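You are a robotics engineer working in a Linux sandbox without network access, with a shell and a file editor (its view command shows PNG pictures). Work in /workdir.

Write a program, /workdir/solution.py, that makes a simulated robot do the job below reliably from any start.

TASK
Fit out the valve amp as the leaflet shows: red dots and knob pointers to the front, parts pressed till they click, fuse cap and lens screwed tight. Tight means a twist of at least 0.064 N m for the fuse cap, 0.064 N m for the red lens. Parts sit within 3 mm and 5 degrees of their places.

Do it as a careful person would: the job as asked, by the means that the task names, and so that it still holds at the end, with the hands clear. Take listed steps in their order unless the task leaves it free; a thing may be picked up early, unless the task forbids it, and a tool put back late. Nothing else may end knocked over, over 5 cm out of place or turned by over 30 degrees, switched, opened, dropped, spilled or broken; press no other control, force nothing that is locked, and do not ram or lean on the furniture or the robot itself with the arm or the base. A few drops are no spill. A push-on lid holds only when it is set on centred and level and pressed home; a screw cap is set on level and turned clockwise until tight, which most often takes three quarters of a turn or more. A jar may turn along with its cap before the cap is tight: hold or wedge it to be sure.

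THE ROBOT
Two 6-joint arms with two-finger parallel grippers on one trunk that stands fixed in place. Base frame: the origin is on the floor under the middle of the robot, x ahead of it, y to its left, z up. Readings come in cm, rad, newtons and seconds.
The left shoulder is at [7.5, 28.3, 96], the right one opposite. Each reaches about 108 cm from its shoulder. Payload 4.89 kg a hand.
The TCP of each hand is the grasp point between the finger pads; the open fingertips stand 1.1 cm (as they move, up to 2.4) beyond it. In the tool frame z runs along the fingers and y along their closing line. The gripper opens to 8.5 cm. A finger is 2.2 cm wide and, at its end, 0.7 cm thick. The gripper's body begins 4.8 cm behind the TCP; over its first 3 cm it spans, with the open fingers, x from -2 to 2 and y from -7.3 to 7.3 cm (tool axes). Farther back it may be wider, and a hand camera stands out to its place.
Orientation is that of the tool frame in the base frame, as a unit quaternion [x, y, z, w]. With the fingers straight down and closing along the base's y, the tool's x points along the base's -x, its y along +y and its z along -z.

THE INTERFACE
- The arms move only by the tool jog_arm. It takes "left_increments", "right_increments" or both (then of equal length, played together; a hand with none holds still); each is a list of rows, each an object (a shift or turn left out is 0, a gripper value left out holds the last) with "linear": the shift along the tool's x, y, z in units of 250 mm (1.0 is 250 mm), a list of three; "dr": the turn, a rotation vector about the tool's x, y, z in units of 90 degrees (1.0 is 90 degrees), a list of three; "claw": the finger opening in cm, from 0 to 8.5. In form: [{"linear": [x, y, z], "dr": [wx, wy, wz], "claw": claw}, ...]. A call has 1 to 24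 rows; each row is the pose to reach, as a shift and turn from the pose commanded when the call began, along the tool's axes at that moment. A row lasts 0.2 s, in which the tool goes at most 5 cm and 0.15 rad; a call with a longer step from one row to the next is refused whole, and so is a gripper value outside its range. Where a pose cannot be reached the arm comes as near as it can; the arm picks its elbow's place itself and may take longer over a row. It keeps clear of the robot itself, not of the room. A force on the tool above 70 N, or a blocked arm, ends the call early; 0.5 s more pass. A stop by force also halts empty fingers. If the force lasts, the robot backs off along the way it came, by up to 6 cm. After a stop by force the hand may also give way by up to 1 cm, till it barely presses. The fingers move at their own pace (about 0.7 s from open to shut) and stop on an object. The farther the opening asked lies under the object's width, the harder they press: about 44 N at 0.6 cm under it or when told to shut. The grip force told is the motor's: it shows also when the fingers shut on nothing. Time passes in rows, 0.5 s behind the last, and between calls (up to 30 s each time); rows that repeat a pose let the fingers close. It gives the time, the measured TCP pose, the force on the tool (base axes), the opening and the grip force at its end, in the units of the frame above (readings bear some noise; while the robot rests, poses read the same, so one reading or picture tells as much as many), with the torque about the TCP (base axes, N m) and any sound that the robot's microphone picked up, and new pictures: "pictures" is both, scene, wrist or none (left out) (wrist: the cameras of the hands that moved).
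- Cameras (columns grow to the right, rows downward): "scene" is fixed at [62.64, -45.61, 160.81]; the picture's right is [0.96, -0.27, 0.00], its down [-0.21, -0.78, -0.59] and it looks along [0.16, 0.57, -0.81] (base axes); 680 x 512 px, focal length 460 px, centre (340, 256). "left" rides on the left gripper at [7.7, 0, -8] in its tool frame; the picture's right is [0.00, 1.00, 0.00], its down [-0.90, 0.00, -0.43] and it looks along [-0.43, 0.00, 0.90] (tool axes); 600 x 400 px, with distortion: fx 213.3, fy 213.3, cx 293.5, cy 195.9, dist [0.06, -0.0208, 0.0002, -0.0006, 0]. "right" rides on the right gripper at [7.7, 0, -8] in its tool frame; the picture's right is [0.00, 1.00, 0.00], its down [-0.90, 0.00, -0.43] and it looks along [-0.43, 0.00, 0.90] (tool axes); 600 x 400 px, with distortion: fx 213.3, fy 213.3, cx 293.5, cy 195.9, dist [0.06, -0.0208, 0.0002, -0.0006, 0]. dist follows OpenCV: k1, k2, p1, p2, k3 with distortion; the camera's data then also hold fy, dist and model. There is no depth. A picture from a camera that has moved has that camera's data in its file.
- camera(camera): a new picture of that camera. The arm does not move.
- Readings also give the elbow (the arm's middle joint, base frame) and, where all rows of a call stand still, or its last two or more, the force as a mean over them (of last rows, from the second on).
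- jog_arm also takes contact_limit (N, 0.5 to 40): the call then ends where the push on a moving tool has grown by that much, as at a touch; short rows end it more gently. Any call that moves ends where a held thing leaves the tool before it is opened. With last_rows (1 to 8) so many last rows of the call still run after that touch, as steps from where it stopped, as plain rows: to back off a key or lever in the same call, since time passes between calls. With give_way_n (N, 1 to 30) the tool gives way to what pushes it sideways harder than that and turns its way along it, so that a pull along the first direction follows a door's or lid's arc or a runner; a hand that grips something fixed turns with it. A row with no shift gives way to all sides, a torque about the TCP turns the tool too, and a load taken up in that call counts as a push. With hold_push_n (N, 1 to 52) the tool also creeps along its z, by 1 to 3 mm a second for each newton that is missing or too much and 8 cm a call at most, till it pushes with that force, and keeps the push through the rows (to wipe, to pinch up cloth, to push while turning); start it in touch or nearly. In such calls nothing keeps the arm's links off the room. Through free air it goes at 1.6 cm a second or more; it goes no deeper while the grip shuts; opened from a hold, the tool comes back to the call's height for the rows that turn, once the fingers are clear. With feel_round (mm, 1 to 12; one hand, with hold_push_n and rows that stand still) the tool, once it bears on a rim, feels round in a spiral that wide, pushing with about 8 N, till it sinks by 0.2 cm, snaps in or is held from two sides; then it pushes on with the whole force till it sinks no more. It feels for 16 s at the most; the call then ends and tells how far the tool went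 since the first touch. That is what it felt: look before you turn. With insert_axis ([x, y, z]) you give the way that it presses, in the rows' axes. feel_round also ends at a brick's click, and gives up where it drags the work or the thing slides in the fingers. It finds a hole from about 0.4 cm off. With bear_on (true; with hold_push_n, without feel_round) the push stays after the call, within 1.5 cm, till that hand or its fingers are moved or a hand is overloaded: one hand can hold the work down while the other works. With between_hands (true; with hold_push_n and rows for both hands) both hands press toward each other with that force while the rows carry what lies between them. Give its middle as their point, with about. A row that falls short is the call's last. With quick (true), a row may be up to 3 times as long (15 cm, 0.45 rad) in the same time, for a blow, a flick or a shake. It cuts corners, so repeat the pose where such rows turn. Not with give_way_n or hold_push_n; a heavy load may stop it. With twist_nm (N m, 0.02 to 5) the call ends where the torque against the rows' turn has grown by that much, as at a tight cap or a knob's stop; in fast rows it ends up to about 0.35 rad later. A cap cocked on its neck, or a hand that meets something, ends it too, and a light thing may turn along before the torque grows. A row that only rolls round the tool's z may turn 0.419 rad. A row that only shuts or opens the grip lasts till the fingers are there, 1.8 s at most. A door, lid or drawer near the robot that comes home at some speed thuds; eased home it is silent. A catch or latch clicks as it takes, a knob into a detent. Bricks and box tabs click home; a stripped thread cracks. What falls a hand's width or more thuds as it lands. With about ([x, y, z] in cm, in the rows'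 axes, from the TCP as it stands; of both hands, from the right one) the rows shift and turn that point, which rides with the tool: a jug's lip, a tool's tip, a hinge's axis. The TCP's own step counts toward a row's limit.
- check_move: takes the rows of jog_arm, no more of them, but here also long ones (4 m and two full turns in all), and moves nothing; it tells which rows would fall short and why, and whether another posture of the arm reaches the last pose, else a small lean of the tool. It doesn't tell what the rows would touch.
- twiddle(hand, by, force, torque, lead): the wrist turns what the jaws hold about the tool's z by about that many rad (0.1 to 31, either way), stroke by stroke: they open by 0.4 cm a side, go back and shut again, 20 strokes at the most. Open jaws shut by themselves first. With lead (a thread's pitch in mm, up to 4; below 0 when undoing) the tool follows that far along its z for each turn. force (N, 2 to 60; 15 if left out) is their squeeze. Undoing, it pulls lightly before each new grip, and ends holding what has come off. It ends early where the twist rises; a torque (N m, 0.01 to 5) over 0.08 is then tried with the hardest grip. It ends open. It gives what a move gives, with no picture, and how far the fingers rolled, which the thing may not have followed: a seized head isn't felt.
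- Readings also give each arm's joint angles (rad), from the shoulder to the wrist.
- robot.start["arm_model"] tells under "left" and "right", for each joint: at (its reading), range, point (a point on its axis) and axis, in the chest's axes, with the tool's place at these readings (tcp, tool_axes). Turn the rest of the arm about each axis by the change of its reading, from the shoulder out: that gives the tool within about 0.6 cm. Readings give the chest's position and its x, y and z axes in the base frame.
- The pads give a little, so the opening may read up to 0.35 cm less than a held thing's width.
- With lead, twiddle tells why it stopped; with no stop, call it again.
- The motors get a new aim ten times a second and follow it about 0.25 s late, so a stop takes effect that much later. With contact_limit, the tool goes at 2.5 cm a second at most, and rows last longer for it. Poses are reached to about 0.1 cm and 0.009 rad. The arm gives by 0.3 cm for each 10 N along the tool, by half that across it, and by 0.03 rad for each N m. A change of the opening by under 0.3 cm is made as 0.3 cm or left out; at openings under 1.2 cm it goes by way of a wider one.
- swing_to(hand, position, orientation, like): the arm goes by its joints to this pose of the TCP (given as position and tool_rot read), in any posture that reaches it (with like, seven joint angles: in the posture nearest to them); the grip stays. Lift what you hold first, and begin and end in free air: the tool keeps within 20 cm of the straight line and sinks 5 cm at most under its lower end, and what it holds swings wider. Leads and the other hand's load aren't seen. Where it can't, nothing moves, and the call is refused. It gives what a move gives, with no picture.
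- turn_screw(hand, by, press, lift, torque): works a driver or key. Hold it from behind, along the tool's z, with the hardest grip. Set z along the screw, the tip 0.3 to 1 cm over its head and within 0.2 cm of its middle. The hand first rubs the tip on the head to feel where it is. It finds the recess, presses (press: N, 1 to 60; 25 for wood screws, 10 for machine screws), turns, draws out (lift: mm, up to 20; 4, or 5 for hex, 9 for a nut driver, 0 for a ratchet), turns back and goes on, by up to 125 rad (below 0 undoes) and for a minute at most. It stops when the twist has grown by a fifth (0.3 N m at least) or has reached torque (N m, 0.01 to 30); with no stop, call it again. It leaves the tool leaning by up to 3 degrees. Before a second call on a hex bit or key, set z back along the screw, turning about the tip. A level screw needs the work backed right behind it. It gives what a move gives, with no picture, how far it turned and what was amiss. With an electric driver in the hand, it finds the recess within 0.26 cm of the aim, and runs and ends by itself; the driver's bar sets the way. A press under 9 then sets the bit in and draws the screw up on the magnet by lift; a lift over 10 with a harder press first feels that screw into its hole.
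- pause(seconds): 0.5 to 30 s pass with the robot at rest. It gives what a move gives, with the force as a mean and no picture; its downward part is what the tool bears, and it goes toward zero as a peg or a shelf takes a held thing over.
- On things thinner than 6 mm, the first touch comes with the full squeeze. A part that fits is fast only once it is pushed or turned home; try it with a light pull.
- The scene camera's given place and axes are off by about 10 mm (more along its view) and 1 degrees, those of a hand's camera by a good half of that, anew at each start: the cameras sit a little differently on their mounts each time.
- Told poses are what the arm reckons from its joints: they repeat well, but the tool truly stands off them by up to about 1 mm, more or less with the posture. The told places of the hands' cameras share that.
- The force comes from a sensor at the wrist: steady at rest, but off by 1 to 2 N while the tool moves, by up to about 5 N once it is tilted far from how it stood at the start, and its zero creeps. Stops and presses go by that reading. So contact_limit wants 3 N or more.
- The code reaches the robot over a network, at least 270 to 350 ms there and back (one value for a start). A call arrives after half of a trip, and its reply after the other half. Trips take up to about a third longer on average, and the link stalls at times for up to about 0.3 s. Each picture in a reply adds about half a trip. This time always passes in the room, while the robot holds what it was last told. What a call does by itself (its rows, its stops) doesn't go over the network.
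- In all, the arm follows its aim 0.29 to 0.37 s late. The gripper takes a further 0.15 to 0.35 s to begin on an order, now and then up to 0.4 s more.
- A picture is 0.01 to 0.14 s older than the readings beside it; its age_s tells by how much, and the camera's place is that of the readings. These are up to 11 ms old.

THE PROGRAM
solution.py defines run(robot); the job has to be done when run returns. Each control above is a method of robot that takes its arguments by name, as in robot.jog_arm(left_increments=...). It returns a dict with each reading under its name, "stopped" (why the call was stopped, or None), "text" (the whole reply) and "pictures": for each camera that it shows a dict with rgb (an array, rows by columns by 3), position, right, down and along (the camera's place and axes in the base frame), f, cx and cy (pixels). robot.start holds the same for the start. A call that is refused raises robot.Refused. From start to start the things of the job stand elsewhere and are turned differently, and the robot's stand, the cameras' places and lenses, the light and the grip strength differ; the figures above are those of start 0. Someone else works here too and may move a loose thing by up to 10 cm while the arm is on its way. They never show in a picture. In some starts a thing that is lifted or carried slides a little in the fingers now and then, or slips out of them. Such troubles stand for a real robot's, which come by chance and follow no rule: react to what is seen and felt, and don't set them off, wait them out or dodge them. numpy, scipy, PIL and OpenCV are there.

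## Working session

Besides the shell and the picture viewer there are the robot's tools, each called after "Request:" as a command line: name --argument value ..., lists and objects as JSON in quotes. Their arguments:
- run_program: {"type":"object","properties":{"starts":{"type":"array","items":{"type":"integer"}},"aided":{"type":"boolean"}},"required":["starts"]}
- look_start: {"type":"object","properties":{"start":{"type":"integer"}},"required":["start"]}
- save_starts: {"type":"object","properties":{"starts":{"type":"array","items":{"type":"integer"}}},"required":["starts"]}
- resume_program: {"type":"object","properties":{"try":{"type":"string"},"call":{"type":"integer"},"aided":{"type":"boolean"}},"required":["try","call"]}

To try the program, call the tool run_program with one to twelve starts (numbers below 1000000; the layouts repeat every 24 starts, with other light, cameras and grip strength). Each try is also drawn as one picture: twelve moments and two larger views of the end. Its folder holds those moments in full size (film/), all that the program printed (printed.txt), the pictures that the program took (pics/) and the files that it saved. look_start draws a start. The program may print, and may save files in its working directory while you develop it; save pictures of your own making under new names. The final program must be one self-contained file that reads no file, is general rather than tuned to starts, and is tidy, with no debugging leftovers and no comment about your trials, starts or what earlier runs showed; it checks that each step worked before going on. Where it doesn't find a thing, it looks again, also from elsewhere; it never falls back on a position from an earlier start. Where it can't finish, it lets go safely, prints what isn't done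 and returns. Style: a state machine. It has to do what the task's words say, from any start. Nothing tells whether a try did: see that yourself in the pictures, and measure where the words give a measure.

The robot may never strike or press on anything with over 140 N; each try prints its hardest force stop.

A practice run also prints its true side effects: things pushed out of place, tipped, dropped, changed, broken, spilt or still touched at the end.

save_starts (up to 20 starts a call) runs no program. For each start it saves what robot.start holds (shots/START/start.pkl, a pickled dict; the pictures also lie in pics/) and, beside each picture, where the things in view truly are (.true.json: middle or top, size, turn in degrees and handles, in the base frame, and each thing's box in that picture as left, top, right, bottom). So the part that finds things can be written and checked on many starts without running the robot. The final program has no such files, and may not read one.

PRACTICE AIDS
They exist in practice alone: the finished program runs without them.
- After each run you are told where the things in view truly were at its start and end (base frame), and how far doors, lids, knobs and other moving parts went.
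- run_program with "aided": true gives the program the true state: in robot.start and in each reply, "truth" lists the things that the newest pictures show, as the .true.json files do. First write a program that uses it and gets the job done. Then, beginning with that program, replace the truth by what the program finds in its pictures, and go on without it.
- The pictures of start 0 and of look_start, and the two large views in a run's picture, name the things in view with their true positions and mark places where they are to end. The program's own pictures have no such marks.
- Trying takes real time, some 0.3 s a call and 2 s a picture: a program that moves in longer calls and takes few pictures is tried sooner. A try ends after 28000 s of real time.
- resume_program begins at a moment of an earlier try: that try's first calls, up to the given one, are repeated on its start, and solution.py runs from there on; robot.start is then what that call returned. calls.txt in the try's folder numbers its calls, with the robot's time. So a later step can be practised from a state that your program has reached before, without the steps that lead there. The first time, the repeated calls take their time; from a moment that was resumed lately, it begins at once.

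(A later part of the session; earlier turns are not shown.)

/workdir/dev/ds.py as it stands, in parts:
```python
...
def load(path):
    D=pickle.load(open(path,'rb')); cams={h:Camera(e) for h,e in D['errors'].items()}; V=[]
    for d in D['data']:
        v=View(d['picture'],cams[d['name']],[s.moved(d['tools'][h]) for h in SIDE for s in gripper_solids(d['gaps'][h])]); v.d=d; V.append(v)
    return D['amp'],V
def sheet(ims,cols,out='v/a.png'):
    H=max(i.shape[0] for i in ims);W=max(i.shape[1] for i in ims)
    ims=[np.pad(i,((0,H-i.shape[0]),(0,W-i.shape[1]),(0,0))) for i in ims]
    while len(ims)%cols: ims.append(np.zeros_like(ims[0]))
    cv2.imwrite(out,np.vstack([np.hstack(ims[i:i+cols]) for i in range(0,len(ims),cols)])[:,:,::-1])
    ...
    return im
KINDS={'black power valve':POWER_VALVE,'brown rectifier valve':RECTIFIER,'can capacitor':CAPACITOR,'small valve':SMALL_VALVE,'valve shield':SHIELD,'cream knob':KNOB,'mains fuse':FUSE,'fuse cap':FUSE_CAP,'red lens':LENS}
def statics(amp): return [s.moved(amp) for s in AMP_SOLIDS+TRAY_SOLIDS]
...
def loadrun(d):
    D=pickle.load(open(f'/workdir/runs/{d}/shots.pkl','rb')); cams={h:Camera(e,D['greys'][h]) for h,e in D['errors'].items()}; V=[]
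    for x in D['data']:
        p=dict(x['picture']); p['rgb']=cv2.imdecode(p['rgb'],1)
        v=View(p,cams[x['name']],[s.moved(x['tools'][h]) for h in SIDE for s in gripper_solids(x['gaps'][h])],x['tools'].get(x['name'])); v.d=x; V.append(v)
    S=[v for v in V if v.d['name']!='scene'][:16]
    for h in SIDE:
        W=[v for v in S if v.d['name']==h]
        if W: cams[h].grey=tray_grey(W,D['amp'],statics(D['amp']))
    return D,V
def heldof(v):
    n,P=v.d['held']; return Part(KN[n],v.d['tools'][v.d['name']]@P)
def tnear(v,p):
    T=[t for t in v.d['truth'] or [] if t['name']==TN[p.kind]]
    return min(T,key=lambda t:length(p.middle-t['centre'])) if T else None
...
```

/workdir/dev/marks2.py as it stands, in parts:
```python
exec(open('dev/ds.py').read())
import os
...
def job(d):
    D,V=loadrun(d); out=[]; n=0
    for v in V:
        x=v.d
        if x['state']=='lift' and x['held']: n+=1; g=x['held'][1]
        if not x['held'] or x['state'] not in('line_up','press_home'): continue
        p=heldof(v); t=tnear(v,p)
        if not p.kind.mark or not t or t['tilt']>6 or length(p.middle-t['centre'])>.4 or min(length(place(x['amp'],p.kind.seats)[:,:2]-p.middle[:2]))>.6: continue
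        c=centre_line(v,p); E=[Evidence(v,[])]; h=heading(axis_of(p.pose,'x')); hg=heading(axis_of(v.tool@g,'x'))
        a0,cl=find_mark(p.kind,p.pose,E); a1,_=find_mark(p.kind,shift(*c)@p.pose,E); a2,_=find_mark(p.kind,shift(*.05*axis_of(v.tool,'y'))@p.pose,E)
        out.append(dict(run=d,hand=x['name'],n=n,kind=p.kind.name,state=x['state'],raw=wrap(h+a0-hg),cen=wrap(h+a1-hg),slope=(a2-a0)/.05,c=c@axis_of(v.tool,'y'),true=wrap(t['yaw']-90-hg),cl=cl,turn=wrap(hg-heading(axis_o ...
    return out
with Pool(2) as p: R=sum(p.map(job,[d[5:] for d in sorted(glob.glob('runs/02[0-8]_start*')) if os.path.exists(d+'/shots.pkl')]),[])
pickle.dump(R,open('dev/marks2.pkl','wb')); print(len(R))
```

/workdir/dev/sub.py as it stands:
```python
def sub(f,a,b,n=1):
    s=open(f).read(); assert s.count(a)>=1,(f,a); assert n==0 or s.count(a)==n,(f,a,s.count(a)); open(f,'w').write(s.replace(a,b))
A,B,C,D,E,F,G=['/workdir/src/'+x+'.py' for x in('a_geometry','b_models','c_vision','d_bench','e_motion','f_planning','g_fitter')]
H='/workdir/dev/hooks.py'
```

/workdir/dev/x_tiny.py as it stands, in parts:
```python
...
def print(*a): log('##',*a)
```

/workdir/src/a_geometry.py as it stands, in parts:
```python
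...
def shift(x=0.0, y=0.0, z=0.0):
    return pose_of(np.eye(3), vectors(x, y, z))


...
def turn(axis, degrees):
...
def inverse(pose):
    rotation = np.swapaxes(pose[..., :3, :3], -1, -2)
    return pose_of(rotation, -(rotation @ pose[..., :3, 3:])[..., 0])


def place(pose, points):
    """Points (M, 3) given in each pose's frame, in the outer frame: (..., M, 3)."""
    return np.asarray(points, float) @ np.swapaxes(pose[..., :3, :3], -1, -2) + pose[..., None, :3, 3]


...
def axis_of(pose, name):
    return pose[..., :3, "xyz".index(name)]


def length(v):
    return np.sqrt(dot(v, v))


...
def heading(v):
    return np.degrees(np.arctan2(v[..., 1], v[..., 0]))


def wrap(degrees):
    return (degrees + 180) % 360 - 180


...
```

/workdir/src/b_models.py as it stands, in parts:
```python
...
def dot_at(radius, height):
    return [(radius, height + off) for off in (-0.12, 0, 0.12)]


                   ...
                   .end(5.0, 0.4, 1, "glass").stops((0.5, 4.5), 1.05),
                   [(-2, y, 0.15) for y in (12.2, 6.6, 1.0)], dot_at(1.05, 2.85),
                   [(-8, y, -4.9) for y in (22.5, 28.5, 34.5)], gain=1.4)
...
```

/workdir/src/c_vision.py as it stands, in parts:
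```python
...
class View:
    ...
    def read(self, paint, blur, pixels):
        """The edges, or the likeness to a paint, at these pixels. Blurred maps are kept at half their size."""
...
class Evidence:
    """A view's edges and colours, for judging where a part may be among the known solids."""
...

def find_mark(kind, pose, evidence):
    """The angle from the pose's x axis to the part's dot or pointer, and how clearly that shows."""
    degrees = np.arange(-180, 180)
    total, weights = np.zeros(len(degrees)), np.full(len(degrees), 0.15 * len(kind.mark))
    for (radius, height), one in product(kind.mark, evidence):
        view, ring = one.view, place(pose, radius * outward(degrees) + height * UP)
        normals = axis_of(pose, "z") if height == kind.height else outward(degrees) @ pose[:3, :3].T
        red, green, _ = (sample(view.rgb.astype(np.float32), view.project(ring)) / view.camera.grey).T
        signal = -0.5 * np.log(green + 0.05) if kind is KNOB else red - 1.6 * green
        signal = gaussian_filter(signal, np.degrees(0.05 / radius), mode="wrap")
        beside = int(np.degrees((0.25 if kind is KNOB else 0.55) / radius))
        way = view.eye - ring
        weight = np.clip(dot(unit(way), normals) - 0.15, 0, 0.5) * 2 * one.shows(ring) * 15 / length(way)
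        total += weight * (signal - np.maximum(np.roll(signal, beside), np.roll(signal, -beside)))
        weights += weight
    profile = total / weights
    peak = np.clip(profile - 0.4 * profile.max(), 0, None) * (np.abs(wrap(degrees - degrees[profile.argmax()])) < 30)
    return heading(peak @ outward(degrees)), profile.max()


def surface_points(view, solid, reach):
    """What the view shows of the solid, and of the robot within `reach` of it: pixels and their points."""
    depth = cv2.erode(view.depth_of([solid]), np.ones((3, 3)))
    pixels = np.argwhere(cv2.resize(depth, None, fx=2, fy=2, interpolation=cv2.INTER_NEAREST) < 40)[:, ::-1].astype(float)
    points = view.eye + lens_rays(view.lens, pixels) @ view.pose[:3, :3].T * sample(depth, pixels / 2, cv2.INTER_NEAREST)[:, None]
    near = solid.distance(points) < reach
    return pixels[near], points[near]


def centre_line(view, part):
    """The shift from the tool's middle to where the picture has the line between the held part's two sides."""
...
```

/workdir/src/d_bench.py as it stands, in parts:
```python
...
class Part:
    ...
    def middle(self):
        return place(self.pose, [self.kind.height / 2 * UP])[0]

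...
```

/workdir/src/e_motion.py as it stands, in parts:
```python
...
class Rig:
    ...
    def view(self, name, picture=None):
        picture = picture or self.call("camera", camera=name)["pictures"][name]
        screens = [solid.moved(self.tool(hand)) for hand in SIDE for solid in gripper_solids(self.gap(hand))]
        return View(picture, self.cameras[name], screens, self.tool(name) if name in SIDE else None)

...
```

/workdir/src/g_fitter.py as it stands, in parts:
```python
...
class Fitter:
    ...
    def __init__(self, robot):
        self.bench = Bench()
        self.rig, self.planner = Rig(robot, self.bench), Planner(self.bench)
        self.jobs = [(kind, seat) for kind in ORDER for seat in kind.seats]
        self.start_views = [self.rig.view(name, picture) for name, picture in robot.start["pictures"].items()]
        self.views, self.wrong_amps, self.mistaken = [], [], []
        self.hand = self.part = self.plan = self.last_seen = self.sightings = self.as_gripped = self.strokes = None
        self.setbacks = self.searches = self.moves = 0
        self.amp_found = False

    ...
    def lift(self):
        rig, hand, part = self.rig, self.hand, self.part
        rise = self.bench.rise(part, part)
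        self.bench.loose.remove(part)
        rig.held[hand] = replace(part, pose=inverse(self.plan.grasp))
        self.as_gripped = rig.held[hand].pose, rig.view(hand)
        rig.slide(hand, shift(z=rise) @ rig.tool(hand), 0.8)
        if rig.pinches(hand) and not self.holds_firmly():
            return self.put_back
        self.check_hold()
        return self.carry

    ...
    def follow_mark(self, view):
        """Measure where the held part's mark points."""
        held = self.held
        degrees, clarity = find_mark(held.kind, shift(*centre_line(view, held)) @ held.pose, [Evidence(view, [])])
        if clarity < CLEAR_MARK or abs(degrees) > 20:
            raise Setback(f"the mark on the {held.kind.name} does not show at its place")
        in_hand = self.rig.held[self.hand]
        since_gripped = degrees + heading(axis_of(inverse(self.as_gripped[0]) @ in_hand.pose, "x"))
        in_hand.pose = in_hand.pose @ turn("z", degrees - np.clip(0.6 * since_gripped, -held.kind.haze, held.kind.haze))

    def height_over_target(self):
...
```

View /workdir/v/a.png

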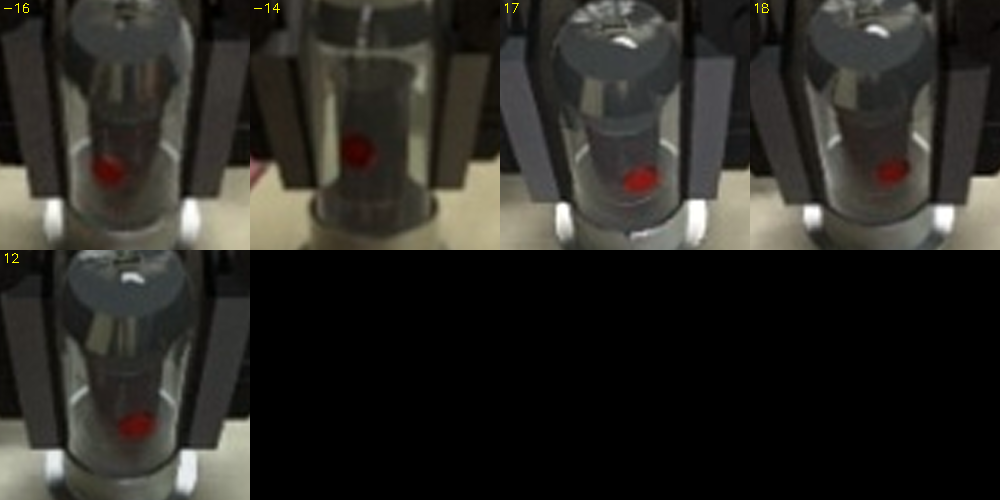

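```bash
cd /workdir && cat > dev/marks3.py <<'EOF'
exec(open('dev/ds.py').read())
import os
from multiprocessing import Pool
src=open('src/c_vision.py').read(); src=src[src.index('def find_mark'):src.index('def surface_points')]
exec(src.replace('red - 1.6 * green','red - GF * green'))
OPT=[.8,1.0,1.15,1.3,1.45,1.6,2.0]
def job(d):
    global GF
    D,V=loadrun(d); out=[]
    for v in V:
        x=v.d
        if not x['held'] or x['state'] not in('line_up','press_home') or x['held'][0] not in('small valve','rectifier','capacitor','power valve'): continue
        p=heldof(v); t=tnear(v,p)
        if d=='029_start121' and 1351<x['time']<1356: t=dict(tilt=0,centre=p.middle,yaw=-94)
        if not t or t['tilt']>6 or length(p.middle-t['centre'])>.4 or min(length(place(x['amp'],p.kind.seats)[:,:2]-p.middle[:2]))>.6: continue
        c=centre_line(v,p); E=[Evidence(v,[])]; h=heading(axis_of(p.pose,'x')); row=[]
        for GF in OPT:
            a,cl=find_mark(p.kind,shift(*c)@p.pose,E); b,_=find_mark(p.kind,p.pose,E); row.append((wrap(h+a-t['yaw']+90),wrap(h+b-t['yaw']+90),cl))
        out.append((wrap(t['yaw']-90-heading(axis_of(v.tool,'x'))),row,p.kind.name))
    return out
with Pool(2) as p: RR=sum(p.map(job,[d[5:] for d in sorted(glob.glob('runs/02[0-8]_start*'))+['runs/029_start121'] if os.path.exists(d+'/shots.pkl')]),[])
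for k in ('small valve','rectifier','capacitor','power valve'):
    R=[r for r in RR if r[2]==k]; off=np.array([r[0] for r in R]); E=np.array([r[1] for r in R]); print(k,len(R))
    for i,o in enumerate(OPT):
        if k=='small valve' or i in(1,5,6): print('  ',o,*['g%.1f %.2f±%.2f max%.1f sl%.2f |'%(g,e.mean(),e.std(),abs(e).max(),np.polyfit(off,e,1)[0]) for g in (1,.7,.4) for e in [g*E[:,i,0]+(1-g)*E[:,i,1]]],'cl%.2f min%.2f'%(E[:,i,2].mean(),E[:,i,2].min()))
EOF
export OMP_NUM_THREADS=1; python dev/marks3.py
```

```text
small valve 169
   0.8 g1.0 0.33±1.28 max3.5 sl-0.08 | g0.7 0.01±1.16 max3.3 sl-0.07 | g0.4 -0.30±1.20 max3.6 sl-0.06 | cl0.57 min0.14
   1.0 g1.0 0.25±1.27 max3.5 sl-0.09 | g0.7 -0.07±1.14 max3.3 sl-0.08 | g0.4 -0.39±1.18 max3.6 sl-0.07 | cl0.63 min0.27
   1.15 g1.0 0.16±1.29 max3.8 sl-0.11 | g0.7 -0.16±1.17 max3.5 sl-0.10 | g0.4 -0.48±1.20 max3.8 sl-0.09 | cl0.66 min0.32
   1.3 g1.0 0.08±1.31 max4.0 sl-0.12 | g0.7 -0.24±1.19 max3.7 sl-0.11 | g0.4 -0.57±1.23 max3.9 sl-0.10 | cl0.69 min0.34
   1.45 g1.0 0.00±1.32 max4.1 sl-0.12 | g0.7 -0.32±1.21 max3.8 sl-0.11 | g0.4 -0.65±1.25 max4.0 sl-0.10 | cl0.73 min0.35
   1.6 g1.0 -0.07±1.34 max4.2 sl-0.13 | g0.7 -0.40±1.23 max3.9 sl-0.12 | g0.4 -0.72±1.27 max4.1 sl-0.11 | cl0.76 min0.37
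   2.0 g1.0 -0.24±1.39 max4.5 sl-0.13 | g0.7 -0.57±1.27 max4.2 sl-0.12 | g0.4 -0.90±1.32 max4.3 sl-0.11 | cl0.85 min0.42
rectifier 52
   1.0 g1.0 0.71±1.97 max5.6 sl-0.54 | g0.7 0.77±1.56 max5.2 sl-0.39 | g0.4 0.83±1.27 max4.8 sl-0.23 | cl0.31 min0.11
   1.6 g1.0 -0.20±1.76 max4.0 sl-0.38 | g0.7 -0.14±1.34 max3.1 sl-0.23 | g0.4 -0.08±1.06 max2.6 sl-0.08 | cl0.36 min0.17
   2.0 g1.0 -0.68±1.69 max4.2 sl-0.31 | g0.7 -0.62±1.28 max2.9 sl-0.16 | g0.4 -0.56±1.02 max2.5 sl-0.00 | cl0.39 min0.17
capacitor 107
   1.0 g1.0 0.05±1.22 max2.9 sl0.08 | g0.7 -0.03±1.00 max2.7 sl0.05 | g0.4 -0.11±0.94 max2.6 sl0.01 | cl0.57 min0.28
   1.6 g1.0 -0.13±1.13 max2.6 sl0.01 | g0.7 -0.21±0.96 max2.3 sl-0.03 | g0.4 -0.29±0.95 max2.4 sl-0.06 | cl0.59 min0.34
   2.0 g1.0 -0.25±1.12 max2.6 sl-0.03 | g0.7 -0.33±0.97 max2.5 sl-0.07 | g0.4 -0.40±1.01 max2.6 sl-0.11 | cl0.60 min0.35
power valve 112
   1.0 g1.0 0.43±0.86 max2.4 sl-0.05 | g0.7 0.31±0.81 max2.2 sl-0.05 | g0.4 0.18±0.85 max2.8 sl-0.05 | cl0.40 min0.20
   1.6 g1.0 -0.18±0.76 max1.8 sl-0.06 | g0.7 -0.31±0.72 max2.0 sl-0.06 | g0.4 -0.43±0.78 max2.6 sl-0.06 | cl0.41 min0.19
   2.0 g1.0 -0.56±0.79 max2.5 sl-0.06 | g0.7 -0.68±0.76 max2.5 sl-0.05 | g0.4 -0.81±0.83 max2.7 sl-0.05 | cl0.40 min0.15
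```

```bash
cd /workdir && python - <<'EOF'
exec(open('dev/sub.py').read())
sub(G,'''        """Measure where the held part's mark points."""
        held = self.held
        degrees, clarity = find_mark(held.kind, shift(*centre_line(view, held)) @ held.pose, [Evidence(view, [])])
''','''        """Measure where the held part's mark points, and weigh that against what was measured before."""
        held, in_hand = self.held, self.rig.held[self.hand]
        centred = shift(*0.7 * centre_line(view, held)) @ held.pose
        degrees, clarity = find_mark(held.kind, centred, [Evidence(view, [])])
''')
sub(G,'''        in_hand = self.rig.held[self.hand]
        since_gripped = degrees + heading(axis_of(inverse(self.as_gripped[0]) @ in_hand.pose, "x"))
        in_hand.pose = in_hand.pose @ turn("z", degrees - np.clip(0.6 * since_gripped, -held.kind.haze, held.kind.haze))
''','''        so_far = heading(axis_of(inverse(self.as_gripped[0]) @ in_hand.pose, "x"))
        self.marks = [first for first in self.marks[:1] if abs(first - so_far - degrees) < 4] + [so_far + degrees]
        off = np.mean(self.marks)
        in_hand.pose = in_hand.pose @ turn("z", off - np.clip(0.6 * off, -held.kind.haze, held.kind.haze) - so_far)
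''')
sub(G,"self.views, self.wrong_amps, self.mistaken = [], [], []","self.views, self.wrong_amps, self.mistaken, self.marks = [], [], [], []")
sub(G,"        self.as_gripped = rig.held[hand].pose, rig.view(hand)\n","        self.as_gripped, self.marks = (rig.held[hand].pose, rig.view(hand)), []\n")
sub(B,"dot_at(1.05, 2.85)","dot_at(1.01, 2.8)")
EOF
cat > /tmp/t.py <<'EOF'
import pickle,numpy as np,collections,cv2
exec(open('dev/ds.py').read())
R=[r for r in pickle.load(open('dev/marks2.pkl','rb')) if r['kind']=='knob']
for r in R: m=.7*r['cen']+.3*r['raw']; r['e']=m-r['true']; r['h']=m-np.clip(.6*m,-2.5,2.5)-r['true']; r['m']=m
for k in ('e','h'): e=np.array([r[k] for r in R]); print(k,e.mean().round(2),e.std().round(2),np.sort(abs(e))[-6:].round(1))
for f,hz in ((.3,2.5),(.3,1.2),(.2,1),(.4,1.5)): e=np.array([r['m']-np.clip(f*r['m'],-hz,hz)-r['true'] for r in R]); print(f,hz,e.mean().round(2),e.std().round(2),np.sort(abs(e))[-6:].round(1))
W=sorted([r for r in R if r['state']=='line_up'],key=lambda r:-abs(r['e']))[:8]
for r in W: print(r['run'],r['hand'],*['%s %.2f'%(k,r[k]) for k in('raw','cen','true','cl','turn','lean')])
sheet([r['crop'] for r in W],4)
EOF
python /tmp/t.py
```

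```text
e -0.84 1.17 [3.3 3.4 3.6 3.8 4.3 5.1]
h -0.29 1.22 [2.8 3.  3.4 3.4 4.1 4.8]
0.3 2.5 -0.56 1.05 [2.8 2.8 3.  3.4 3.9 4.1]
0.3 1.2 -0.57 1.02 [2.8 2.8 3.  3.1 3.9 3.9]
0.2 1 -0.65 1.03 [2.8 2.9 3.2 3.3 3.6 4.1]
0.4 1.5 -0.48 1.05 [2.7 2.8 2.8 3.1 3.6 4.2]
028_start35 left raw -7.65 cen -7.58 true -3.29 cl 0.44 turn -15.00 lean 0.41
020_start0 right raw -8.39 cen -4.88 true -2.17 cl 0.40 turn -15.00 lean 0.11
022_start5 left raw -4.18 cen -4.26 true -0.93 cl 0.37 turn -15.00 lean 0.23
023_start4 right raw -1.87 cen -0.94 true 1.94 cl 0.34 turn -15.00 lean 0.11
023_start11 left raw -1.41 cen -3.71 true 0.07 cl 0.48 turn -15.00 lean 0.34
023_start11 left raw -1.36 cen -6.47 true -1.93 cl 0.47 turn -15.00 lean 0.16
020_start0 right raw 0.28 cen 4.28 true 6.07 cl 0.37 turn -15.00 lean 0.16
023_start10 left raw -3.78 cen -3.16 true -0.40 cl 0.34 turn -15.00 lean 0.26
```

View /workdir/v/a.png

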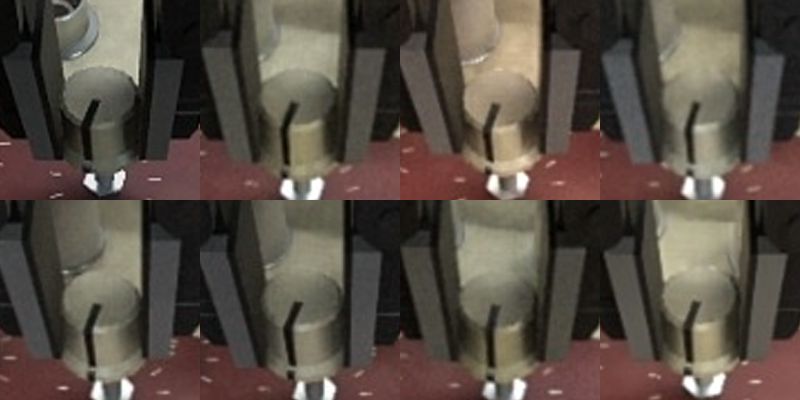

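```bash
cd /workdir && ls && wc -l src/* && cat build.sh && cat dev/sub.py && free -m
```

```text
build.sh
dev
log.txt
pics
runs
shots
solution.py
src
start0
tools_list.py
v
   274 src/a_geometry.py
   288 src/b_models.py
   406 src/c_vision.py
   346 src/d_bench.py
   248 src/e_motion.py
   213 src/f_planning.py
   580 src/g_fitter.py
  2355 total
#!/bin/sh
# ./build.sh -> final file; ./build.sh dev [extra.py] -> with logging hooks
cd /workdir; cat src/[a-z]*.py > solution.py
[ "$1" = dev ] && cat dev/hooks.py $2 >> solution.py
python -c "import solution" && wc -l solution.py
def sub(f,a,b,n=1):
    s=open(f).read(); assert s.count(a)>=1,(f,a); assert n==0 or s.count(a)==n,(f,a,s.count(a)); open(f,'w').write(s.replace(a,b))
A,B,C,D,E,F,G=['/workdir/src/'+x+'.py' for x in('a_geometry','b_models','c_vision','d_bench','e_motion','f_planning','g_fitter')]
H='/workdir/dev/hooks.py'
               total        used        free      shared  buff/cache   available
Mem:            3984         342        2626          13        1251        3641
Swap:              0           0           0
```

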